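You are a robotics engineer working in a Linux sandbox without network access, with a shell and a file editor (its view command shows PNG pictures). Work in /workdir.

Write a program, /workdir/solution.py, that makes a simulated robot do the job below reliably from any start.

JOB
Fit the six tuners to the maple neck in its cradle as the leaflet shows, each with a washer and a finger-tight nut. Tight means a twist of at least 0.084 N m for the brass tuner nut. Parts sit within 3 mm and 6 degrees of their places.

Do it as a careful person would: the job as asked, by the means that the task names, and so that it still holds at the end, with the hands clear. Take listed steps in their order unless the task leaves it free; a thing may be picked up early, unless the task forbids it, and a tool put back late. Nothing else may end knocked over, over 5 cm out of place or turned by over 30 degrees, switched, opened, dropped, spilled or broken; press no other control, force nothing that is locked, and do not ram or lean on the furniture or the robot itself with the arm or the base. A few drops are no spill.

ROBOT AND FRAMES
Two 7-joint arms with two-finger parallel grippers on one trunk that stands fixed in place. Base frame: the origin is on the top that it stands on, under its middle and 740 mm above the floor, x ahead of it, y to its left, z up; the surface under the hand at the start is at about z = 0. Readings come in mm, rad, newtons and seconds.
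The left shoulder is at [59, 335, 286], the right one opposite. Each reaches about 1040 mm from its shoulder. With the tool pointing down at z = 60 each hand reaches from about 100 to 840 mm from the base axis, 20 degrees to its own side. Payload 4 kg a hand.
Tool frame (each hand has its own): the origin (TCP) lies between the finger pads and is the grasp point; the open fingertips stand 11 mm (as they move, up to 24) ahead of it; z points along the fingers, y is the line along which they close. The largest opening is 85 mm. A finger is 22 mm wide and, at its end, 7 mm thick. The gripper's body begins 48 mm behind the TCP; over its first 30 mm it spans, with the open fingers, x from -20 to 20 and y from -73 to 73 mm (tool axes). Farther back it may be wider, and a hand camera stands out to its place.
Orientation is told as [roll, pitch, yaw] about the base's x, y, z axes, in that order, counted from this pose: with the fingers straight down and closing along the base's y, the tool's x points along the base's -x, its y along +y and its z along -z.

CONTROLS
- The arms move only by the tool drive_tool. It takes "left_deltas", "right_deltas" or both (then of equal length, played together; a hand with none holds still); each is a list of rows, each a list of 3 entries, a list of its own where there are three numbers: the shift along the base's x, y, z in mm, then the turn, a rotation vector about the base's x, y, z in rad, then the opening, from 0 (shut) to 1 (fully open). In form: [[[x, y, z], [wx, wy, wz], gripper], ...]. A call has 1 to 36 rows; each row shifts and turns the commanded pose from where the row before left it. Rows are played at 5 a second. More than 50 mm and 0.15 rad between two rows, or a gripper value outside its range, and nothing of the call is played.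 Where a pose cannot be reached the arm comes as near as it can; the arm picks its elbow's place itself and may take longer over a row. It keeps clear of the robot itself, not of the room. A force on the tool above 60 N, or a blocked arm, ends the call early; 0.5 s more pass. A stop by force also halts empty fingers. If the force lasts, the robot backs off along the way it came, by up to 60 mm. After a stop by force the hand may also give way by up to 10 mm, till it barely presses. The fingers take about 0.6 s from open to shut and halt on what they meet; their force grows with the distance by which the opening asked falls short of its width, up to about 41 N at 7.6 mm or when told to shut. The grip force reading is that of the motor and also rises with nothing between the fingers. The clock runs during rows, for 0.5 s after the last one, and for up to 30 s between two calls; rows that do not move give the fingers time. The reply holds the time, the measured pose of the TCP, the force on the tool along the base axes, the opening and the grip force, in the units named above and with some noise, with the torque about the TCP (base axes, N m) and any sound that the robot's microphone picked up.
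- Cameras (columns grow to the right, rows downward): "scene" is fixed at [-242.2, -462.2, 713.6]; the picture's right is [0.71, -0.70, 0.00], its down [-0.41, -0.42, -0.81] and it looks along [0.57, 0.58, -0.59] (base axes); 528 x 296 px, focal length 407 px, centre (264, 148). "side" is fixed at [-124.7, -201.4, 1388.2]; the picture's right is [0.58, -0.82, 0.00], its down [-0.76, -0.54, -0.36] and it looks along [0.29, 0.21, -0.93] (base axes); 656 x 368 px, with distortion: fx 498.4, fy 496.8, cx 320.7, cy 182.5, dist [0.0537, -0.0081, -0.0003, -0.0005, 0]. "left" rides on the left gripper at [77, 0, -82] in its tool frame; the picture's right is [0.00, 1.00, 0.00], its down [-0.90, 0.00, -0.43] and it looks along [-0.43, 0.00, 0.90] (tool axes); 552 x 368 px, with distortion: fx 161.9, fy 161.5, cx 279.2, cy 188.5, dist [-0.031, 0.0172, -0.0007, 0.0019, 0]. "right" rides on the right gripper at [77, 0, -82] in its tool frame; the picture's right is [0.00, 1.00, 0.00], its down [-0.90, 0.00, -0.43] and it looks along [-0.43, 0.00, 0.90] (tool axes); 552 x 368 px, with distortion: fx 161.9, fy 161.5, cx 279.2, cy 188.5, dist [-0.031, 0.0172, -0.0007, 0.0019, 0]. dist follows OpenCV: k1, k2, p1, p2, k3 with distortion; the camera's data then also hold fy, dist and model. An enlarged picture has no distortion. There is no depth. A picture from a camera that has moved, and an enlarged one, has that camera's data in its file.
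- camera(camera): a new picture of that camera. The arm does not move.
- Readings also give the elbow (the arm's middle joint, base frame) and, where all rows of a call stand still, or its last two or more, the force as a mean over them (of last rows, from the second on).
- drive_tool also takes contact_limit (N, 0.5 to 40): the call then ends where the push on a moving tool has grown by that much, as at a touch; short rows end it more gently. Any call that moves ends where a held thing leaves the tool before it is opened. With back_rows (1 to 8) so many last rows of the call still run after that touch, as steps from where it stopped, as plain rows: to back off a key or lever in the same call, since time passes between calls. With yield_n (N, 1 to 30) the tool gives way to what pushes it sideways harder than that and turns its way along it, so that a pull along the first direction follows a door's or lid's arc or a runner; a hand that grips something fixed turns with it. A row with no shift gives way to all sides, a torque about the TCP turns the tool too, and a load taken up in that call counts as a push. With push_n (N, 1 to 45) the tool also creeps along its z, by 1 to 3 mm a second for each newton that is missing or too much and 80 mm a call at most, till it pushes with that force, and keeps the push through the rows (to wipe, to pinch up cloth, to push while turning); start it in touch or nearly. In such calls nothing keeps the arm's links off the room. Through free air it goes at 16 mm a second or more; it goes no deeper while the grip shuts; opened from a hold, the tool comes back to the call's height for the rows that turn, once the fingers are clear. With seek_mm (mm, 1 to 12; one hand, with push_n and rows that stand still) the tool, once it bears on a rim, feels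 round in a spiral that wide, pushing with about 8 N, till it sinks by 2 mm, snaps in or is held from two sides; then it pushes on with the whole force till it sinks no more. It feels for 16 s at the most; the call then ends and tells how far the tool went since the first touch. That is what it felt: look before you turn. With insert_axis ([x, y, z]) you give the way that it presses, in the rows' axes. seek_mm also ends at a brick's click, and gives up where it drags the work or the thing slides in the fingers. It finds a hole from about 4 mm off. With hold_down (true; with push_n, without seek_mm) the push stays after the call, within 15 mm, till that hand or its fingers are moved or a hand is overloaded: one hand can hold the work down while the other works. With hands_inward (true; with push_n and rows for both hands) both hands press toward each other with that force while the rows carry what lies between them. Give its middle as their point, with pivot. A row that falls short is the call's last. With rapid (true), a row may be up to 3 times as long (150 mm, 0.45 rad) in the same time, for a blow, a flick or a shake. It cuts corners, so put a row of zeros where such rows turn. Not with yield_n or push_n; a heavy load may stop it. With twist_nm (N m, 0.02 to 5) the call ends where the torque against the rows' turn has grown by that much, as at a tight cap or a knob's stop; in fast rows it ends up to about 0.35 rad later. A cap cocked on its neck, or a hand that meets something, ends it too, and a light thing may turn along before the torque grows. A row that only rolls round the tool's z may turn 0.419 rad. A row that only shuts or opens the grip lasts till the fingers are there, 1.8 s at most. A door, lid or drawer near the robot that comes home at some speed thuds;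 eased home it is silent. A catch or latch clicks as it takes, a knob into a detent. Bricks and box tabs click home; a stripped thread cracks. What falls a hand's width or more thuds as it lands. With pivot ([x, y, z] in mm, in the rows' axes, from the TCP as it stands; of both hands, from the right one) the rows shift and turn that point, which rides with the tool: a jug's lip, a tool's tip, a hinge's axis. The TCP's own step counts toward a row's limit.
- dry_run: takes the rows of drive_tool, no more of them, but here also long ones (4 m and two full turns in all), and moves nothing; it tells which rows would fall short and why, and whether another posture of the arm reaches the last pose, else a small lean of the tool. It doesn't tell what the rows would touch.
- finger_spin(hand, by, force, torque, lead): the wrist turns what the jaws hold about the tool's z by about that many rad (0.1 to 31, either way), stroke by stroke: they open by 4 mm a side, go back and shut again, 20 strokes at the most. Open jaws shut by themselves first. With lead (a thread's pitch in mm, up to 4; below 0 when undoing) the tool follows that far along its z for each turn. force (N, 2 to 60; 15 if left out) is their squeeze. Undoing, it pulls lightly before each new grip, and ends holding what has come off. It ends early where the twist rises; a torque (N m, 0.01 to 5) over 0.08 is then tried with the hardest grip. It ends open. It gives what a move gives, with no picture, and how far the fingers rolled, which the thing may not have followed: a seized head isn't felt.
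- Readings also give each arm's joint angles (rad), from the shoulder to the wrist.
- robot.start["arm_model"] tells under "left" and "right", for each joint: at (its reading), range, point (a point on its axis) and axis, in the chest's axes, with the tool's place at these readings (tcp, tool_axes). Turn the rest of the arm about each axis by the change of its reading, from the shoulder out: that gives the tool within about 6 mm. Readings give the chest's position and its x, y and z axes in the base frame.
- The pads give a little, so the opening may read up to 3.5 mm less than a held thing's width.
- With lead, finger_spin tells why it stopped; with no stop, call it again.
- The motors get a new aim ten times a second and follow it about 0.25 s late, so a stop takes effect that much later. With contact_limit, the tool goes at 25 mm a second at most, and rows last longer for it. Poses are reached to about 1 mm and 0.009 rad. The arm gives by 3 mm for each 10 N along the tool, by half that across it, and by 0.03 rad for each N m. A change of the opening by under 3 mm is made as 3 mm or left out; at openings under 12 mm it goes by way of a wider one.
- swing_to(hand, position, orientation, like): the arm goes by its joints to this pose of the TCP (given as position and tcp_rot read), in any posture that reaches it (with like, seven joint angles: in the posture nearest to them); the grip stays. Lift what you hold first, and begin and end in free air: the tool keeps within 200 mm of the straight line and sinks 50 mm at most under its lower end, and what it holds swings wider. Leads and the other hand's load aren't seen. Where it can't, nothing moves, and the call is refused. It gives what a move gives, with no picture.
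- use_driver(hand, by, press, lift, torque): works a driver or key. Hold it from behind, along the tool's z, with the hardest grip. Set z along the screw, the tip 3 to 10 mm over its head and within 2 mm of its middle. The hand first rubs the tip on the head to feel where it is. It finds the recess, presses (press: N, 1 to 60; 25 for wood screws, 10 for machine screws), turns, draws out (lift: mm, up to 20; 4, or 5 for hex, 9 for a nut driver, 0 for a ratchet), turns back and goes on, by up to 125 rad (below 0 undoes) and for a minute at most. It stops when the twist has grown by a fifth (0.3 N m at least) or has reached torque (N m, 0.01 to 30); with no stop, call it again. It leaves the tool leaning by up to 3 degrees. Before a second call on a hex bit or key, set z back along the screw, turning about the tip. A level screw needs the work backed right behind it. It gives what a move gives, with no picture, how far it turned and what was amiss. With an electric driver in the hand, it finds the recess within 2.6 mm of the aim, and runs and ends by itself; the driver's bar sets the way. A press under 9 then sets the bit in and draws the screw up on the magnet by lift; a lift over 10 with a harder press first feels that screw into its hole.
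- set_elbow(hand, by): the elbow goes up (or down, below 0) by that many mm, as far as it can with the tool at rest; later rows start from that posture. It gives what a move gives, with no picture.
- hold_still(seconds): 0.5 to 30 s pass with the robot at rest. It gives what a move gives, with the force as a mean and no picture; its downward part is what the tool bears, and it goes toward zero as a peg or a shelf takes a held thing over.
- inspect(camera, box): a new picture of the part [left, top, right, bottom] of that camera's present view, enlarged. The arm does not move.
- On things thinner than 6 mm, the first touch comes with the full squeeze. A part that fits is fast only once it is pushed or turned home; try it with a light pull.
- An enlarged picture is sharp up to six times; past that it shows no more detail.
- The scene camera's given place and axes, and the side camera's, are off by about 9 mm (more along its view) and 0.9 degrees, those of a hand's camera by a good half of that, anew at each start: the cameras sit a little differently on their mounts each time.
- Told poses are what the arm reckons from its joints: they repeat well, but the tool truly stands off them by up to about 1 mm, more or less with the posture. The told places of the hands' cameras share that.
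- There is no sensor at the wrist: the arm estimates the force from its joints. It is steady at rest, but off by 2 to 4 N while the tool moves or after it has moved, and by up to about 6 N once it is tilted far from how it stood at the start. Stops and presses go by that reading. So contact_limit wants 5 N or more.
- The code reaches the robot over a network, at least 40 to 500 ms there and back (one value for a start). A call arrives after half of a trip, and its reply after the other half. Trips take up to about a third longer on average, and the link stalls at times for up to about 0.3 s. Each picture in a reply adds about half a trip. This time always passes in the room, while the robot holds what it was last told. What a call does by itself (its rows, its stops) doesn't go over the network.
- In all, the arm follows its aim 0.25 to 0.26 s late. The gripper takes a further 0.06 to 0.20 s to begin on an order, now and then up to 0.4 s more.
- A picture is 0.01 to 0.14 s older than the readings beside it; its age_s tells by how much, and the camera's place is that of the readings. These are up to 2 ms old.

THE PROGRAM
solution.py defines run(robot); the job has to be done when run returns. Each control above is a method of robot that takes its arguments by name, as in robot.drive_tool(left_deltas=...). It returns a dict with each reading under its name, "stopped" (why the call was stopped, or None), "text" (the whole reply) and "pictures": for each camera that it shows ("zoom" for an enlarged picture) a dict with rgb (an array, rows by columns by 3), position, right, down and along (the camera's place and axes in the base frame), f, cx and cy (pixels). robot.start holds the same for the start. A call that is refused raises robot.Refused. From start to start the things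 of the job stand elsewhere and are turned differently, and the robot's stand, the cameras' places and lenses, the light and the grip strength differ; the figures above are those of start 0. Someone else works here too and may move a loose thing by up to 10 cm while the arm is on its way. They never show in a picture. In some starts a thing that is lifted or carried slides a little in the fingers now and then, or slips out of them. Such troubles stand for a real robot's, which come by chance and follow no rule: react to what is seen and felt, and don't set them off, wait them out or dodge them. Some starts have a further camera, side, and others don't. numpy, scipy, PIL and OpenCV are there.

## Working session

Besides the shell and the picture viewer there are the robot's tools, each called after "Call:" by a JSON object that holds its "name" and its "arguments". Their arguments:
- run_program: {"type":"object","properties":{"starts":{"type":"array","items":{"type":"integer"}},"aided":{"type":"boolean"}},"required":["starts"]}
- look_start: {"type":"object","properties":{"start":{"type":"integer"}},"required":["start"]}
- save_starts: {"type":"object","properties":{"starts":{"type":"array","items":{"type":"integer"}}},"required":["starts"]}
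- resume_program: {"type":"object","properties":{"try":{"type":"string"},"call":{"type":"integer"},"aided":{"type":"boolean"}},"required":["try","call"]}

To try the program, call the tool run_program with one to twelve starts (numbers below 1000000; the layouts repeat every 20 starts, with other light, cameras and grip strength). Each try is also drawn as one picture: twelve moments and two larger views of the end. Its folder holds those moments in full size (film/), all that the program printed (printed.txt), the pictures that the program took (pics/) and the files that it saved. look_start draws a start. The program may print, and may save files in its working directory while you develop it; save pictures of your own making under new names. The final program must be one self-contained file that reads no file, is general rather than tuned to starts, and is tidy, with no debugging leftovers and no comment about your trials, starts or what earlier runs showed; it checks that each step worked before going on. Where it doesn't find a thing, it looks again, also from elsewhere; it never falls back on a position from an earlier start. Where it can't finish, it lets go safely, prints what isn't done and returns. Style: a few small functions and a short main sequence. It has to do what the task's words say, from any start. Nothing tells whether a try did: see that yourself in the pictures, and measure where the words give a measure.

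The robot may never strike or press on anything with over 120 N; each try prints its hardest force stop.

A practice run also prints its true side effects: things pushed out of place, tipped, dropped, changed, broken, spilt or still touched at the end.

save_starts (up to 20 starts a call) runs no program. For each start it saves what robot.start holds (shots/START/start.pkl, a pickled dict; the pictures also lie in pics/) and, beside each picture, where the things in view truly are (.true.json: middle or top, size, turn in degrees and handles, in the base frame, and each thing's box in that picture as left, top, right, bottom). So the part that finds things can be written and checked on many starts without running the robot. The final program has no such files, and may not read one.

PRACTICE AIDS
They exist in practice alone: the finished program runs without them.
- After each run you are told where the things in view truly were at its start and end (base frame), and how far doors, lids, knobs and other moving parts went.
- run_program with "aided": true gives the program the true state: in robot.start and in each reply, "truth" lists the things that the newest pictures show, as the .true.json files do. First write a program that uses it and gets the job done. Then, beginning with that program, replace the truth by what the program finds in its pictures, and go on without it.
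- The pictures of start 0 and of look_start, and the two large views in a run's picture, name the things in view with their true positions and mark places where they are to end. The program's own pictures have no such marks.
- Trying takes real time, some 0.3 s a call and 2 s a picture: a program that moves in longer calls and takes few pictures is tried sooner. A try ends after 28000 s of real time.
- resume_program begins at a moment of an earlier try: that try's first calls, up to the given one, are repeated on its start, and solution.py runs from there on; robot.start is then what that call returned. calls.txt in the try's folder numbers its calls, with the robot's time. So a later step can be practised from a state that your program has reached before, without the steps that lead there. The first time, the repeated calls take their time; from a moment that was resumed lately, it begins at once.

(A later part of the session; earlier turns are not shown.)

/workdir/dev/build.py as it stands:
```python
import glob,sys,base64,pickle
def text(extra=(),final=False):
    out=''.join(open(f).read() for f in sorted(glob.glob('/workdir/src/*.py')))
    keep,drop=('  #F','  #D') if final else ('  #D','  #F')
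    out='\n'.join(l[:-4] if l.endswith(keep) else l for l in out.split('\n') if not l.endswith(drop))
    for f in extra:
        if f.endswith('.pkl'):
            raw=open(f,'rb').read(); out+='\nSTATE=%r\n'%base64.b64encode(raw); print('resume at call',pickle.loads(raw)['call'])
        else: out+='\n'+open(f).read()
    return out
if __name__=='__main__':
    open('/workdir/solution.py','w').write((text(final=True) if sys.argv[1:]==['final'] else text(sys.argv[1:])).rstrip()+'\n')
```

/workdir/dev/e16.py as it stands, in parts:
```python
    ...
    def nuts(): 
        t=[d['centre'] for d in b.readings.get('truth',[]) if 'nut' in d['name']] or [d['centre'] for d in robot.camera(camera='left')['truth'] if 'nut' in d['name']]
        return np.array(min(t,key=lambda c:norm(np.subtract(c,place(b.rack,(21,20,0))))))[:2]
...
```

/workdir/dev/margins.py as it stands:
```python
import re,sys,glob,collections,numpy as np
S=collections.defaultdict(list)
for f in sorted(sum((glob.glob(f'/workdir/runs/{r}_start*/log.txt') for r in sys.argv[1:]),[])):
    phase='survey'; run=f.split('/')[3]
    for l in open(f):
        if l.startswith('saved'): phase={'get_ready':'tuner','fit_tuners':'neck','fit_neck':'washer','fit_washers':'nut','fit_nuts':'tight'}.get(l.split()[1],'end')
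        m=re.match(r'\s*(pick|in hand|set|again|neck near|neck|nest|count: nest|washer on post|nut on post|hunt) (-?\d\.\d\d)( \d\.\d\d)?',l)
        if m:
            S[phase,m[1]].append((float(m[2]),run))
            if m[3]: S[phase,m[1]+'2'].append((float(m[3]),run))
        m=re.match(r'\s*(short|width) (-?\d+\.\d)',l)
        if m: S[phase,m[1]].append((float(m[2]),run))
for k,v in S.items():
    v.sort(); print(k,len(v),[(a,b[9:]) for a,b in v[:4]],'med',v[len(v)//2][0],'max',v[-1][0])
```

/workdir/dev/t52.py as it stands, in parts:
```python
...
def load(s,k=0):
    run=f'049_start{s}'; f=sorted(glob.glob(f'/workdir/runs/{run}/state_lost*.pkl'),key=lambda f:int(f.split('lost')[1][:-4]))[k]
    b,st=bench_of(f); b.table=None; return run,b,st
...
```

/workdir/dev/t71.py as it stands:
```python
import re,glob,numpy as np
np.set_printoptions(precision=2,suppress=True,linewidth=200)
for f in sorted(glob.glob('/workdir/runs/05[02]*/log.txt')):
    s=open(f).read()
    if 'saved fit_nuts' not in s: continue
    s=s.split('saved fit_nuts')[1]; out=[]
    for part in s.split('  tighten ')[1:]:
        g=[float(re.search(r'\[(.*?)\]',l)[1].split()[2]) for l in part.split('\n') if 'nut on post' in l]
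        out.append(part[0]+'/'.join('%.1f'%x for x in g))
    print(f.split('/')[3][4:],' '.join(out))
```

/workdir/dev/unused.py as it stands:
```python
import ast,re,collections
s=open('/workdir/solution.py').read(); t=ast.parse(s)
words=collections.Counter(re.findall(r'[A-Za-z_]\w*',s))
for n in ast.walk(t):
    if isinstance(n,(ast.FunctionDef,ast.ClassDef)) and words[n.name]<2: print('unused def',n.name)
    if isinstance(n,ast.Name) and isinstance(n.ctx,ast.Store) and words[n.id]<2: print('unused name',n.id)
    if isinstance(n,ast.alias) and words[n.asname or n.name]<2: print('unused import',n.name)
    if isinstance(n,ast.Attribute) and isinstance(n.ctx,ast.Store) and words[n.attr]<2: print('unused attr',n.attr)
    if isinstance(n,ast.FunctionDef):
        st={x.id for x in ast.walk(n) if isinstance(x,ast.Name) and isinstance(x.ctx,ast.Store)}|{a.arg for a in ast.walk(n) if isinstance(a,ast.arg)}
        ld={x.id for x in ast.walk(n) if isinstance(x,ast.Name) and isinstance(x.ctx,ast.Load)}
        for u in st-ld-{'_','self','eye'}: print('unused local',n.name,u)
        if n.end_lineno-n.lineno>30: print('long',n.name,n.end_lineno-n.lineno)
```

Call:
{"name": "run_program", "arguments": {"starts": [103,105,108,109,110,111,112,113,114,115], "aided": true}}

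```text
start 103: the program ran to its end; ended at 1394 s after 646 calls; force stops 0; side effects: none; picture: runs/055_start103/film.png
truly, at the start (base frame, mm): fretted maple neck middle [467.0, 45.0, 15.0], turned -88.0 degrees; bass side tuner middle [156.0, 302.0, 22.0], turned -153.0 degrees; tuner washer middle [346.0, 80.0, 21.0], turned -90.0 degrees; bass side tuner middle [260.0, 443.0, 22.0], turned 57.0 degrees; tuner washer middle [346.0, 40.0, 21.0], turned -90.0 degrees; bass side tuner middle [148.0, 583.0, 22.0], turned 91.0 degrees; tuner washer middle [346.0, 0.0, 21.0], turned -90.0 degrees; treble side tuner middle [374.0, 438.0, 22.0], turned -14.0 degrees; tuner washer middle [346.0, -40.0, 21.0], turned -90.0 degrees; treble side tuner middle [358.0, 190.0, 22.0], turned -47.0 degrees; tuner washer middle [346.0, -80.0, 21.0], turned -90.0 degrees; treble side tuner middle [300.0, 546.0, 22.0], turned 172.0 degrees; tuner washer middle [346.0, -120.0, 21.0], turned -90.0 degrees; brass tuner nut middle [388.0, 80.0, 23.0], turned -90.0 degrees; brass tuner nut middle [388.0, 40.0, 23.0], turned -90.0 degrees; brass tuner nut middle [388.0, 0.0, 23.0], turned -90.0 degrees
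truly, at the end (base frame, mm): fretted maple neck middle [257.0, 18.0, 40.0], turned -90.0 degrees; bass side tuner middle [297.0, 201.0, 36.0], turned -91.0 degrees; tuner washer middle [279.0, 205.0, 40.0], turned -88.0 degrees; bass side tuner middle [296.0, 243.0, 36.0], turned -91.0 degrees; tuner washer middle [279.0, 247.0, 40.0], turned -19.0 degrees; bass side tuner middle [296.0, 285.0, 36.0], turned -93.0 degrees; tuner washer middle [279.0, 289.0, 40.0], turned 34.0 degrees; treble side tuner middle [217.0, 244.0, 36.0], turned -93.0 degrees; tuner washer middle [235.0, 205.0, 40.0], turned 29.0 degrees; treble side tuner middle [218.0, 202.0, 36.0], turned -93.0 degrees; tuner washer middle [235.0, 247.0, 40.0], turned 46.0 degrees; treble side tuner middle [217.0, 286.0, 36.0], turned -93.0 degrees; tuner washer middle [235.0, 289.0, 40.0], turned 45.0 degrees; brass tuner nut middle [279.0, 205.0, 44.0], turned -132.0 degrees; brass tuner nut middle [279.0, 247.0, 44.0], turned -130.0 degrees; brass tuner nut middle [279.0, 289.0, 44.0], turned -32.0 degrees
All six tuners are fitted.
real 1183 calls 646 MB 185

start 105: the program ran to its end; ended at 1592 s after 632 calls; force stops 0; side effects: none; picture: runs/055_start105/film.png
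truly, at the start (base frame, mm): fretted maple neck middle [462.0, -28.0, 15.0], turned -90.0 degrees; bass side tuner middle [153.0, 285.0, 22.0], turned 166.0 degrees; tuner washer middle [336.0, 93.0, 21.0], turned -91.0 degrees; bass side tuner middle [204.0, 554.0, 22.0], turned -8.0 degrees; tuner washer middle [335.0, 53.0, 21.0], turned -91.0 degrees; bass side tuner middle [380.0, 168.0, 22.0], turned -85.0 degrees; tuner washer middle [335.0, 13.0, 21.0], turned -91.0 degrees; treble side tuner middle [264.0, 569.0, 22.0], turned 22.0 degrees; tuner washer middle [334.0, -27.0, 21.0], turned -91.0 degrees; treble side tuner middle [278.0, 414.0, 22.0], turned 7.0 degrees; tuner washer middle [333.0, -67.0, 21.0], turned -91.0 degrees; treble side tuner middle [333.0, 428.0, 22.0], turned 180.0 degrees; tuner washer middle [333.0, -107.0, 21.0], turned -91.0 degrees; brass tuner nut middle [378.0, 92.0, 23.0], turned -91.0 degrees; brass tuner nut middle [377.0, 52.0, 23.0], turned -91.0 degrees; brass tuner nut middle [377.0, 12.0, 23.0], turned -91.0 degrees
truly, at the end (base frame, mm): fretted maple neck middle [257.0, 18.0, 40.0], turned -90.0 degrees; bass side tuner middle [297.0, 202.0, 36.0], turned -90.0 degrees; tuner washer middle [279.0, 206.0, 40.0], turned -92.0 degrees; bass side tuner middle [296.0, 285.0, 36.0], turned -92.0 degrees; tuner washer middle [279.0, 247.0, 40.0], turned -11.0 degrees; bass side tuner middle [296.0, 243.0, 36.0], turned -93.0 degrees; tuner washer middle [279.0, 289.0, 40.0], turned 12.0 degrees; treble side tuner middle [218.0, 286.0, 36.0], turned -92.0 degrees; tuner washer middle [235.0, 205.0, 40.0], turned -17.0 degrees; treble side tuner middle [218.0, 202.0, 36.0], turned -91.0 degrees; tuner washer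 middle [235.0, 247.0, 40.0], turned 8.0 degrees; treble side tuner middle [218.0, 244.0, 36.0], turned -92.0 degrees; tuner washer middle [235.0, 290.0, 40.0], turned 42.0 degrees; brass tuner nut middle [279.0, 206.0, 44.0], turned -113.0 degrees; brass tuner nut middle [279.0, 247.0, 44.0], turned -118.0 degrees; brass tuner nut middle [279.0, 289.0, 44.0], turned -12.0 degrees
All six tuners are fitted.
real 1372 calls 632 MB 187

start 108: the program ran to its end; ended at 1921 s after 732 calls; force stops 0; side effects: none; picture: runs/055_start108/film.png
truly, at the start (base frame, mm): fretted maple neck middle [424.0, 68.0, 15.0], turned -90.0 degrees; bass side tuner middle [460.0, 490.0, 22.0], turned 12.0 degrees; tuner washer middle [305.0, 126.0, 21.0], turned -92.0 degrees; bass side tuner middle [188.0, 550.0, 22.0], turned 75.0 degrees; tuner washer middle [304.0, 86.0, 21.0], turned -92.0 degrees; bass side tuner middle [273.0, 521.0, 22.0], turned 19.0 degrees; tuner washer middle [303.0, 46.0, 21.0], turned -92.0 degrees; treble side tuner middle [326.0, 271.0, 22.0], turned -42.0 degrees; tuner washer middle [301.0, 6.0, 21.0], turned -92.0 degrees; treble side tuner middle [104.0, 197.0, 22.0], turned -146.0 degrees; tuner washer middle [300.0, -34.0, 21.0], turned -92.0 degrees; treble side tuner middle [228.0, 439.0, 22.0], turned -47.0 degrees; tuner washer middle [299.0, -74.0, 21.0], turned -92.0 degrees; brass tuner nut middle [347.0, 125.0, 23.0], turned -92.0 degrees; brass tuner nut middle [346.0, 85.0, 23.0], turned -92.0 degrees; brass tuner nut middle [344.0, 45.0, 23.0], turned -92.0 degrees
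truly, at the end (base frame, mm): fretted maple neck middle [207.0, 68.0, 40.0], turned -90.0 degrees; bass side tuner middle [246.0, 335.0, 36.0], turned -92.0 degrees; tuner washer middle [229.0, 255.0, 40.0], turned 35.0 degrees; bass side tuner middle [246.0, 294.0, 36.0], turned -91.0 degrees; tuner washer middle [229.0, 298.0, 40.0], turned -78.0 degrees; bass side tuner middle [246.0, 251.0, 36.0], turned -91.0 degrees; tuner washer middle [229.0, 339.0, 40.0], turned -92.0 degrees; treble side tuner middle [167.0, 252.0, 36.0], turned -91.0 degrees; tuner washer middle [185.0, 255.0, 40.0], turned -94.0 degrees; treble side tuner middle [167.0, 294.0, 36.0], turned -92.0 degrees; tuner washer middle [185.0, 297.0, 40.0], turned -90.0 degrees; treble side tuner middle [167.0, 336.0, 36.0], turned -92.0 degrees; tuner washer middle [185.0, 339.0, 40.0], turned -93.0 degrees; brass tuner nut middle [229.0, 255.0, 44.0], turned -7.0 degrees; brass tuner nut middle [229.0, 297.0, 44.0], turned -125.0 degrees; brass tuner nut middle [229.0, 339.0, 44.0], turned -129.0 degrees
All six tuners are fitted.
real 1423 calls 732 MB 188

start 109: the program ran to its end; ended at 1942 s after 701 calls; force stops 0; side effects: none; picture: runs/055_start109/film.png
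truly, at the start (base frame, mm): fretted maple neck middle [434.0, 30.0, 15.0], turned -90.0 degrees; bass side tuner middle [194.0, 432.0, 22.0], turned 85.0 degrees; tuner washer middle [314.0, 102.0, 21.0], turned -91.0 degrees; bass side tuner middle [301.0, 601.0, 22.0], turned -74.0 degrees; tuner washer middle [313.0, 62.0, 21.0], turned -91.0 degrees; bass side tuner middle [248.0, 503.0, 22.0], turned -125.0 degrees; tuner washer middle [313.0, 22.0, 21.0], turned -91.0 degrees; treble side tuner middle [334.0, 358.0, 22.0], turned -39.0 degrees; tuner washer middle [312.0, -18.0, 21.0], turned -91.0 degrees; treble side tuner middle [129.0, 224.0, 22.0], turned -10.0 degrees; tuner washer middle [312.0, -58.0, 21.0], turned -91.0 degrees; treble side tuner middle [396.0, 448.0, 22.0], turned 117.0 degrees; tuner washer middle [311.0, -98.0, 21.0], turned -91.0 degrees; brass tuner nut middle [356.0, 101.0, 23.0], turned -91.0 degrees; brass tuner nut middle [355.0, 61.0, 23.0], turned -91.0 degrees; brass tuner nut middle [355.0, 21.0, 23.0], turned -91.0 degrees
truly, at the end (base frame, mm): fretted maple neck middle [208.0, 68.0, 40.0], turned -90.0 degrees; bass side tuner middle [246.0, 251.0, 36.0], turned -93.0 degrees; tuner washer middle [229.0, 255.0, 40.0], turned 31.0 degrees; bass side tuner middle [246.0, 335.0, 36.0], turned -92.0 degrees; tuner washer middle [229.0, 298.0, 40.0], turned -97.0 degrees; bass side tuner middle [247.0, 294.0, 36.0], turned -90.0 degrees; tuner washer middle [230.0, 339.0, 40.0], turned -132.0 degrees; treble side tuner middle [168.0, 294.0, 36.0], turned -92.0 degrees; tuner washer middle [185.0, 255.0, 40.0], turned -171.0 degrees; treble side tuner middle [168.0, 252.0, 36.0], turned -91.0 degrees; tuner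 washer middle [185.0, 297.0, 40.0], turned -91.0 degrees; treble side tuner middle [168.0, 336.0, 36.0], turned -91.0 degrees; tuner washer middle [185.0, 339.0, 40.0], turned -93.0 degrees; brass tuner nut middle [229.0, 255.0, 44.0], turned 3.0 degrees; brass tuner nut middle [229.0, 298.0, 44.0], turned -116.0 degrees; brass tuner nut middle [229.0, 339.0, 44.0], turned -118.0 degrees
All six tuners are fitted.
real 1620 calls 701 MB 188

start 110: the program ran to its end; ended at 1485 s after 634 calls; force stops 0; side effects: none; picture: runs/055_start110/film.png
truly, at the start (base frame, mm): fretted maple neck middle [371.0, 343.0, 15.0], turned -88.0 degrees; bass side tuner middle [281.0, 560.0, 22.0], turned 178.0 degrees; tuner washer middle [240.0, 473.0, 21.0], turned -91.0 degrees; bass side tuner middle [53.0, 893.0, 22.0], turned -139.0 degrees; tuner washer middle [240.0, 433.0, 21.0], turned -91.0 degrees; bass side tuner middle [9.0, 503.0, 22.0], turned 146.0 degrees; tuner washer middle [239.0, 393.0, 21.0], turned -91.0 degrees; treble side tuner middle [200.0, 763.0, 22.0], turned -113.0 degrees; tuner washer middle [239.0, 353.0, 21.0], turned -91.0 degrees; treble side tuner middle [26.0, 801.0, 22.0], turned 68.0 degrees; tuner washer middle [238.0, 313.0, 21.0], turned -91.0 degrees; treble side tuner middle [282.0, 873.0, 22.0], turned 11.0 degrees; tuner washer middle [238.0, 273.0, 21.0], turned -91.0 degrees; brass tuner nut middle [282.0, 472.0, 23.0], turned -91.0 degrees; brass tuner nut middle [282.0, 432.0, 23.0], turned -91.0 degrees; brass tuner nut middle [281.0, 392.0, 23.0], turned -91.0 degrees
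truly, at the end (base frame, mm): fretted maple neck middle [157.0, 368.0, 40.0], turned -90.0 degrees; bass side tuner middle [196.0, 551.0, 36.0], turned -93.0 degrees; tuner washer middle [179.0, 555.0, 40.0], turned -84.0 degrees; bass side tuner middle [196.0, 635.0, 36.0], turned -90.0 degrees; tuner washer middle [179.0, 597.0, 40.0], turned -100.0 degrees; bass side tuner middle [197.0, 594.0, 36.0], turned -90.0 degrees; tuner washer middle [179.0, 639.0, 40.0], turned -94.0 degrees; treble side tuner middle [118.0, 594.0, 36.0], turned -92.0 degrees; tuner washer middle [135.0, 555.0, 40.0], turned -96.0 degrees; treble side tuner middle [118.0, 636.0, 36.0], turned -92.0 degrees; tuner washer middle [135.0, 597.0, 40.0], turned -98.0 degrees; treble side tuner middle [118.0, 552.0, 36.0], turned -93.0 degrees; tuner washer middle [135.0, 639.0, 40.0], turned -86.0 degrees; brass tuner nut middle [179.0, 555.0, 44.0], turned -137.0 degrees; brass tuner nut middle [179.0, 597.0, 44.0], turned -135.0 degrees; brass tuner nut middle [179.0, 639.0, 44.0], turned -133.0 degrees
All six tuners are fitted.
real 1171 calls 634 MB 184

start 111: the program ran to its end; ended at 1653 s after 725 calls; force stops 0; side effects: none; picture: runs/055_start111/film.png
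truly, at the start (base frame, mm): fretted maple neck middle [429.0, -26.0, 15.0], turned -90.0 degrees; bass side tuner middle [63.0, 219.0, 22.0], turned 158.0 degrees; tuner washer middle [304.0, 31.0, 21.0], turned -94.0 degrees; bass side tuner middle [316.0, 277.0, 22.0], turned -14.0 degrees; tuner washer middle [301.0, -9.0, 21.0], turned -94.0 degrees; tuner washer middle [298.0, -48.0, 21.0], turned -94.0 degrees; treble side tuner middle [317.0, 121.0, 22.0], turned -137.0 degrees; tuner washer middle [296.0, -88.0, 21.0], turned -94.0 degrees; treble side tuner middle [156.0, 459.0, 22.0], turned -122.0 degrees; tuner washer middle [293.0, -128.0, 21.0], turned -94.0 degrees; treble side tuner middle [296.0, 365.0, 22.0], turned 6.0 degrees; tuner washer middle [290.0, -168.0, 21.0], turned -94.0 degrees; brass tuner nut middle [346.0, 29.0, 23.0], turned -94.0 degrees; brass tuner nut middle [343.0, -11.0, 23.0], turned -94.0 degrees; brass tuner nut middle [340.0, -51.0, 23.0], turned -94.0 degrees; brass tuner nut middle [338.0, -91.0, 23.0], turned -94.0 degrees
truly, at the end (base frame, mm): fretted maple neck middle [208.0, -32.0, 40.0], turned -90.0 degrees; bass side tuner middle [246.0, 193.0, 36.0], turned -93.0 degrees; tuner washer middle [229.0, 155.0, 40.0], turned -90.0 degrees; bass side tuner middle [246.0, 151.0, 36.0], turned -92.0 degrees; tuner washer middle [229.0, 197.0, 40.0], turned 30.0 degrees; bass side tuner middle [246.0, 235.0, 36.0], turned -90.0 degrees; tuner washer middle [229.0, 239.0, 40.0], turned -118.0 degrees; treble side tuner middle [168.0, 152.0, 36.0], turned -92.0 degrees; tuner washer middle [186.0, 155.0, 40.0], turned 36.0 degrees; treble side tuner middle [167.0, 236.0, 36.0], turned -92.0 degrees; tuner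 washer middle [185.0, 197.0, 40.0], turned 15.0 degrees; treble side tuner middle [167.0, 194.0, 36.0], turned -92.0 degrees; tuner washer middle [185.0, 239.0, 40.0], turned -94.0 degrees; brass tuner nut middle [229.0, 155.0, 44.0], turned -133.0 degrees; brass tuner nut middle [229.0, 197.0, 44.0], turned -72.0 degrees; brass tuner nut middle [229.0, 239.0, 44.0], turned -175.0 degrees
Setback: a part slipped out of the fingers.
All six tuners are fitted.
real 1304 calls 725 MB 197

start 112: the program ran to its end; ended at 1627 s after 718 calls; force stops 0; side effects: none; picture: runs/055_start112/film.png
truly, at the start (base frame, mm): fretted maple neck middle [433.0, 85.0, 15.0], turned -90.0 degrees; bass side tuner middle [285.0, 435.0, 22.0], turned 142.0 degrees; tuner washer middle [300.0, 88.0, 21.0], turned -86.0 degrees; bass side tuner middle [111.0, 475.0, 22.0], turned 72.0 degrees; tuner washer middle [302.0, 48.0, 21.0], turned -86.0 degrees; bass side tuner middle [431.0, 451.0, 22.0], turned 119.0 degrees; tuner washer middle [305.0, 8.0, 21.0], turned -86.0 degrees; treble side tuner middle [354.0, 262.0, 22.0], turned -162.0 degrees; tuner washer middle [308.0, -32.0, 21.0], turned -86.0 degrees; treble side tuner middle [213.0, 520.0, 22.0], turned -47.0 degrees; tuner washer middle [311.0, -72.0, 21.0], turned -86.0 degrees; treble side tuner middle [121.0, 597.0, 22.0], turned -163.0 degrees; tuner washer middle [314.0, -112.0, 21.0], turned -86.0 degrees; brass tuner nut middle [341.0, 91.0, 23.0], turned -86.0 degrees; brass tuner nut middle [344.0, 51.0, 23.0], turned -86.0 degrees; brass tuner nut middle [347.0, 11.0, 23.0], turned -86.0 degrees
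truly, at the end (base frame, mm): fretted maple neck middle [207.0, 68.0, 40.0], turned -90.0 degrees; bass side tuner middle [246.0, 251.0, 36.0], turned -91.0 degrees; tuner washer middle [229.0, 255.0, 40.0], turned 30.0 degrees; bass side tuner middle [246.0, 293.0, 36.0], turned -92.0 degrees; tuner washer middle [229.0, 297.0, 40.0], turned -106.0 degrees; bass side tuner middle [246.0, 335.0, 36.0], turned -92.0 degrees; tuner washer middle [229.0, 340.0, 40.0], turned -94.0 degrees; treble side tuner middle [168.0, 252.0, 36.0], turned -92.0 degrees; tuner washer middle [185.0, 255.0, 40.0], turned -96.0 degrees; treble side tuner middle [168.0, 336.0, 36.0], turned -91.0 degrees; tuner washer middle [185.0, 297.0, 40.0], turned -98.0 degrees; treble side tuner middle [168.0, 294.0, 36.0], turned -91.0 degrees; tuner washer middle [185.0, 339.0, 40.0], turned -94.0 degrees; brass tuner nut middle [229.0, 255.0, 44.0], turned -19.0 degrees; brass tuner nut middle [229.0, 297.0, 44.0], turned 55.0 degrees; brass tuner nut middle [229.0, 339.0, 44.0], turned -139.0 degrees
Setback: a tuner is not where it was.
All six tuners are fitted.
real 1327 calls 718 MB 189

start 113: the program ran to its end; ended at 1376 s after 662 calls; force stops 0; side effects: none; picture: runs/055_start113/film.png
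truly, at the start (base frame, mm): fretted maple neck middle [370.0, 331.0, 15.0], turned -91.0 degrees; bass side tuner middle [441.0, 753.0, 22.0], turned 49.0 degrees; tuner washer middle [243.0, 400.0, 21.0], turned -89.0 degrees; bass side tuner middle [116.0, 914.0, 22.0], turned 64.0 degrees; tuner washer middle [244.0, 360.0, 21.0], turned -89.0 degrees; bass side tuner middle [278.0, 908.0, 22.0], turned 157.0 degrees; tuner washer middle [245.0, 320.0, 21.0], turned -89.0 degrees; treble side tuner middle [4.0, 731.0, 22.0], turned 143.0 degrees; tuner washer middle [246.0, 280.0, 21.0], turned -89.0 degrees; treble side tuner middle [270.0, 630.0, 22.0], turned -72.0 degrees; tuner washer middle [247.0, 240.0, 21.0], turned -89.0 degrees; treble side tuner middle [256.0, 696.0, 22.0], turned 172.0 degrees; tuner washer middle [248.0, 200.0, 21.0], turned -89.0 degrees; brass tuner nut middle [285.0, 401.0, 23.0], turned -89.0 degrees; brass tuner nut middle [286.0, 361.0, 23.0], turned -89.0 degrees; brass tuner nut middle [287.0, 321.0, 23.0], turned -89.0 degrees
truly, at the end (base frame, mm): fretted maple neck middle [157.0, 368.0, 40.0], turned -90.0 degrees; bass side tuner middle [196.0, 593.0, 36.0], turned -93.0 degrees; tuner washer middle [179.0, 555.0, 40.0], turned -92.0 degrees; bass side tuner middle [196.0, 551.0, 36.0], turned -92.0 degrees; tuner washer middle [179.0, 597.0, 40.0], turned -98.0 degrees; bass side tuner middle [196.0, 635.0, 36.0], turned -92.0 degrees; tuner washer middle [179.0, 638.0, 40.0], turned -90.0 degrees; treble side tuner middle [118.0, 552.0, 36.0], turned -93.0 degrees; tuner washer middle [135.0, 555.0, 40.0], turned -87.0 degrees; treble side tuner middle [118.0, 636.0, 36.0], turned -92.0 degrees; tuner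 washer middle [135.0, 597.0, 40.0], turned -94.0 degrees; treble side tuner middle [118.0, 594.0, 36.0], turned -93.0 degrees; tuner washer middle [135.0, 639.0, 40.0], turned -91.0 degrees; brass tuner nut middle [179.0, 555.0, 44.0], turned -120.0 degrees; brass tuner nut middle [179.0, 597.0, 44.0], turned -120.0 degrees; brass tuner nut middle [179.0, 639.0, 44.0], turned -118.0 degrees
All six tuners are fitted.
real 1115 calls 662 MB 198

start 114: the program ran to its end; ended at 1344 s after 669 calls; force stops 0; side effects: none; picture: runs/055_start114/film.png
truly, at the start (base frame, mm): fretted maple neck middle [379.0, 406.0, 15.0], turned -91.0 degrees; bass side tuner middle [273.0, 829.0, 22.0], turned 107.0 degrees; tuner washer middle [252.0, 420.0, 21.0], turned -91.0 degrees; bass side tuner middle [108.0, 798.0, 22.0], turned 109.0 degrees; tuner washer middle [251.0, 380.0, 21.0], turned -91.0 degrees; bass side tuner middle [267.0, 547.0, 22.0], turned -160.0 degrees; tuner washer middle [250.0, 340.0, 21.0], turned -91.0 degrees; treble side tuner middle [276.0, 923.0, 22.0], turned 127.0 degrees; tuner washer middle [250.0, 300.0, 21.0], turned -91.0 degrees; treble side tuner middle [-21.0, 531.0, 22.0], turned -114.0 degrees; tuner washer middle [249.0, 260.0, 21.0], turned -91.0 degrees; treble side tuner middle [-44.0, 450.0, 22.0], turned -72.0 degrees; tuner washer middle [248.0, 220.0, 21.0], turned -91.0 degrees; brass tuner nut middle [294.0, 420.0, 23.0], turned -91.0 degrees; brass tuner nut middle [293.0, 380.0, 23.0], turned -91.0 degrees; brass tuner nut middle [292.0, 340.0, 23.0], turned -91.0 degrees
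truly, at the end (base frame, mm): fretted maple neck middle [156.0, 368.0, 40.0], turned -90.0 degrees; bass side tuner middle [196.0, 635.0, 36.0], turned -92.0 degrees; tuner washer middle [178.0, 555.0, 40.0], turned -90.0 degrees; bass side tuner middle [196.0, 593.0, 36.0], turned -92.0 degrees; tuner washer middle [178.0, 597.0, 40.0], turned -87.0 degrees; bass side tuner middle [196.0, 551.0, 36.0], turned -91.0 degrees; tuner washer middle [179.0, 639.0, 40.0], turned -90.0 degrees; treble side tuner middle [117.0, 636.0, 36.0], turned -91.0 degrees; tuner washer middle [134.0, 555.0, 40.0], turned -94.0 degrees; treble side tuner middle [117.0, 594.0, 36.0], turned -93.0 degrees; tuner washer middle [135.0, 597.0, 40.0], turned -120.0 degrees; treble side tuner middle [117.0, 552.0, 36.0], turned -92.0 degrees; tuner washer middle [134.0, 640.0, 40.0], turned -90.0 degrees; brass tuner nut middle [178.0, 555.0, 44.0], turned -135.0 degrees; brass tuner nut middle [179.0, 597.0, 44.0], turned -136.0 degrees; brass tuner nut middle [179.0, 639.0, 44.0], turned -136.0 degrees
All six tuners are fitted.
real 1109 calls 669 MB 188

start 115: the program ran to its end; ended at 1934 s after 839 calls; force stops 0; side effects: none; picture: runs/055_start115/film.png
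truly, at the start (base frame, mm): fretted maple neck middle [481.0, 158.0, 15.0], turned -89.0 degrees; bass side tuner middle [370.0, 295.0, 22.0], turned 167.0 degrees; tuner washer middle [362.0, 144.0, 21.0], turned -97.0 degrees; bass side tuner middle [123.0, 143.0, 22.0], turned 152.0 degrees; tuner washer middle [357.0, 104.0, 21.0], turned -97.0 degrees; bass side tuner middle [172.0, 365.0, 22.0], turned -55.0 degrees; tuner washer middle [352.0, 64.0, 21.0], turned -97.0 degrees; treble side tuner middle [345.0, 370.0, 22.0], turned 14.0 degrees; tuner washer middle [347.0, 25.0, 21.0], turned -97.0 degrees; treble side tuner middle [270.0, 559.0, 22.0], turned 124.0 degrees; tuner washer middle [343.0, -15.0, 21.0], turned -97.0 degrees; treble side tuner middle [390.0, 666.0, 22.0], turned 87.0 degrees; tuner washer middle [338.0, -55.0, 21.0], turned -97.0 degrees; brass tuner nut middle [404.0, 139.0, 23.0], turned -97.0 degrees; brass tuner nut middle [399.0, 99.0, 23.0], turned -97.0 degrees; brass tuner nut middle [394.0, 59.0, 23.0], turned -97.0 degrees
truly, at the end (base frame, mm): fretted maple neck middle [257.0, 118.0, 40.0], turned -90.0 degrees; bass side tuner middle [296.0, 343.0, 36.0], turned -93.0 degrees; tuner washer middle [279.0, 305.0, 40.0], turned 68.0 degrees; bass side tuner middle [296.0, 385.0, 36.0], turned -91.0 degrees; tuner washer middle [279.0, 347.0, 40.0], turned 58.0 degrees; bass side tuner middle [296.0, 302.0, 36.0], turned -90.0 degrees; tuner washer middle [279.0, 389.0, 40.0], turned 42.0 degrees; treble side tuner middle [218.0, 386.0, 36.0], turned -92.0 degrees; tuner washer middle [235.0, 305.0, 40.0], turned 67.0 degrees; treble side tuner middle [218.0, 302.0, 36.0], turned -90.0 degrees; tuner washer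 middle [235.0, 347.0, 40.0], turned 123.0 degrees; treble side tuner middle [218.0, 344.0, 36.0], turned -92.0 degrees; tuner washer middle [235.0, 388.0, 40.0], turned 80.0 degrees; brass tuner nut middle [279.0, 305.0, 44.0], turned -5.0 degrees; brass tuner nut middle [279.0, 347.0, 44.0], turned 8.0 degrees; brass tuner nut middle [279.0, 389.0, 44.0], turned -7.0 degrees
Setback: a part slipped out of the fingers.
Setback: a part slipped out of the fingers.
All six tuners are fitted.
real 1695 calls 839 MB 206
```

```bash
cd /workdir/dev; cat > endcheck.py <<'E'
import pickle,glob,sys,numpy as np,re
np.set_printoptions(precision=1,suppress=True,linewidth=200)
for f in sorted(glob.glob(f'/workdir/runs/{sys.argv[1]}_start*/calls.pkl')):
    C=pickle.load(open(f,'rb')); nuts={}
    for n,k,r in C:
        for t in r.get('truth',[]):
            if 'nut' in t['name'] and t['centre'][2]>38 and t['centre'][2]<56: nuts[round(t['centre'][0]/20),round((t['centre'][1]-5)/21)]=t
    log=open(f.replace('calls.pkl','log.txt')).read().split('saved fit_nuts')[-1]
    last=[[l.split()[1:4] for l in p.split('\n') if 'stroke' in l][-1:] for p in log.split('  tighten ')[1:]]
    print(f.split('/')[3][4:],np.array([t['centre'][2] for t in nuts.values()]),' '.join('/'.join(x[0]) for x in last if x))
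print(t if 0 else list(nuts.values())[0])
E
python3 endcheck.py 055 | cut -c1-260; python3 t71.py >/dev/null; sed -i 's/05\[02\]/055/' t71.py; python3 t71.py | cut -c1-160; python3 margins.py 055 | cut -c1-160 | egrep "post|set|pick|in hand|short"; grep -c "BACK OFF" ../runs/055*/log.txt | cut -c13- | tr '\n' ' '
```

```text
start103 [44. 44. 44.] 14.8/33.7/0.37 14.8/33.7/0.29 14.8/33.7/0.33 14.4/33.8/0.28 14.8/34.3/0.31 14.8/33.8/0.32
start105 [44. 44. 44.] 14.8/21.0/0.04 14.8/21.0/0.01 14.8/20.7/0.14 14.8/21.0/0.02 14.8/20.9/0.1 14.8/21.2/0.06
start108 [51. 44. 51. 44. 44.] 14.8/31.4/0.31 14.8/31.6/0.16 14.8/32.0/0.2 14.8/31.6/0.22 14.8/32.2/0.15 14.8/31.8/0.24
start109 [44. 51. 44. 44.] 14.7/20.9/0.27 14.7/21.4/0.17 14.7/20.8/0.41 14.7/20.8/0.12 14.7/20.6/0.18 14.7/20.5/0.12
start110 [44. 44. 44.] 14.8/34.4/0.32 14.8/34.7/0.42 14.8/34.4/0.29 14.8/34.9/0.31 14.8/34.8/0.23 14.8/34.5/0.29
start111 [44. 44. 44. 51. 44.] 14.8/35.8/0.1 14.8/35.8/-0.02 14.8/36.3/-0.05 14.8/36.3/0.09 14.8/35.7/0.11 14.8/35.3/0.04
start112 [44. 44. 51. 44.] 14.8/39.7/0.29 14.4/40.0/0.38 14.4/39.9/0.37 14.4/40.0/0.45 14.4/39.8/0.31 14.4/39.5/0.42
start113 [44. 44. 44.] 14.8/24.7/-0.09 14.4/25.2/0.04 14.4/25.0/0.13 14.4/25.0/0.08 14.4/24.4/-0.08 14.4/24.8/0.03
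start114 [44. 44. 44.] 14.8/35.5/0.22 14.8/35.4/0.3 14.8/35.5/0.29 14.8/35.5/0.41 14.8/35.5/0.16 14.8/36.4/0.15
start115 [44. 44. 44.] 14.7/28.9/0.17 14.7/28.6/0.05 14.1/28.9/0.13 14.7/28.9/-0.06 14.1/28.9/0.24 14.7/29.0/0.12
{'name': 'brass tuner nut', 'centre': [279.0, 389.0, 44.0], 'size': [13.0, 15.0, 6.0], 'yaw': -7.0, 'tilt': 0, 'foot_top_z': [40.0, 47.0]}
start103 r8.4/1.3/-0.2 r8.1/0.3/1.0 r8.2/0.3/0.3 r8.1/0.1/0.2 r8.2/0.0/0.0 l8.1/1.4/0.2
start105 r8.1/0.0/0.6 r8.0/0.5/0.1 r8.2/0.1/0.3 r7.8/-0.1/0.2 l8.0/1.6/0.6 l8.2/1.1/0.5
start108 r8.1/1.5/1.8 r8.0/1.4/1.7 r8.4/1.2/1.4 r7.9/0.1/1.2 r7.9/0.2/1.5 r8.4/0.5/0.5
start109 r6.9/0.2/0.5 r8.4/0.2/1.6 r8.1/0.2/0.5 r7.8/-0.1/-0.1 r7.9/1.2/0.4 r8.0/-0.1/-0.1
start110 l8.2/0.2/0.2 l8.2/0.2/1.1 l8.3/0.1/-0.0 l8.2/0.5/0.7 l8.3/0.5/0.1 l8.1/1.2/0.3
start111 r8.4/1.2/1.2 r7.5/0.2/0.2 r8.2/0.2/1.3 r8.0/0.1/1.4 r8.2/0.5/1.2 l8.1/0.5/0.5
start112 r7.2/0.3/1.2 r8.3/0.4/1.1 r8.2/0.4/1.3 r7.9/0.1/0.2 r8.1/-0.1/-0.0 r8.2/0.2/0.9
start113 l8.0/0.2/0.1 l8.0/-0.0/0.2 l7.8/0.8/0.9 l7.8/0.2/0.5 l7.9/0.2/0.1 l7.9/0.3/0.2
start114 l8.2/1.2/1.2 l8.3/0.3/0.3 l8.2/0.3/0.3 l8.0/0.1/0.1 l8.1/0.2/0.2 l8.3/1.0/0.0
start115 r8.2/0.9/0.5 r8.0/1.1/1.7 r8.3/0.8/1.5 l8.2/1.4/1.6 r8.2/1.4/1.8 r8.6/1.6/0.5
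('tuner', 'pick') 64 [(0.03, '112'), (0.49, '114'), (0.52, '109'), (0.52, '112')] med 0.64 max 0.78
('tuner', 'in hand') 66 [(0.49, '112'), (0.51, '114'), (0.53, '108'), (0.56, '109')] med 0.66 max 0.78
('tuner', 'short') 66 [(1.4, '113'), (1.5, '113'), (1.6, '109'), (1.8, '103')] med 2.1 max 8.1
('tuner', 'set') 60 [(0.51, '103'), (0.51, '112'), (0.54, '109'), (0.56, '115')] med 0.7 max 0.81
('neck', 'in hand') 30 [(0.8, '115'), (0.81, '113'), (0.83, '113'), (0.84, '113')] med 0.88 max 0.95
('neck', 'set') 10 [(0.67, '113'), (0.71, '111'), (0.72, '108'), (0.74, '114')] med 0.76 max 0.77
('neck', 'set2') 10 [(0.78, '103'), (0.78, '105'), (0.78, '108'), (0.81, '110')] med 0.81 max 0.84
('washer', 'pick') 60 [(0.55, '113'), (0.6, '113'), (0.67, '114'), (0.68, '114')] med 0.77 max 0.82
('washer', 'in hand') 60 [(0.59, '113'), (0.6, '109'), (0.61, '109'), (0.61, '113')] med 0.73 max 0.85
('washer', 'short') 60 [(0.1, '103'), (0.2, '103'), (0.2, '111'), (0.3, '109')] med 0.9 max 2.1
('washer', 'washer on post') 60 [(0.36, '115'), (0.37, '113'), (0.39, '111'), (0.39, '113')] med 0.59 max 0.73
('nut', 'pick') 61 [(0.57, '108'), (0.6, '108'), (0.63, '109'), (0.63, '112')] med 0.73 max 0.87
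('nut', 'in hand') 61 [(0.58, '109'), (0.59, '108'), (0.6, '109'), (0.62, '108')] med 0.72 max 0.82
('nut', 'short') 61 [(0.2, '105'), (0.2, '115'), (0.4, '105'), (0.4, '105')] med 0.9 max 11.3
('nut', 'nut on post') 62 [(0.13, '111'), (0.27, '111'), (0.57, '113'), (0.58, '113')] med 0.72 max 0.85
('tight', 'nut on post') 180 [(0.43, '112'), (0.44, '105'), (0.46, '109'), (0.47, '109')] med 0.6 max 0.83
start103/log.txt:0 start105/log.txt:0 start108/log.txt:0 start109/log.txt:0 start110/log.txt:0 start111/log.txt:1 start112/log.txt:0 start113/log.txt:0 start114/log.txt:0 start115/log.txt:0 
```

```bash
cd /workdir && python3 dev/build.py final && wc -l solution.py && awk 'length>120' solution.py | wc -l && python3 dev/unused.py | head -20 && python3 -c "import solution; print('ok')" && cp -r src src_055 2>/dev/null; cp solution.py final_055.py; ls
```

```text
1945 solution.py
0
ok
dev
final_054.py
final_055.py
pics
runs
shots
solution.py
src
src_028
src_034
src_039
src_043
src_044
src_045
src_047
src_048
src_049
src_051
src_054
src_055
start0
view
```

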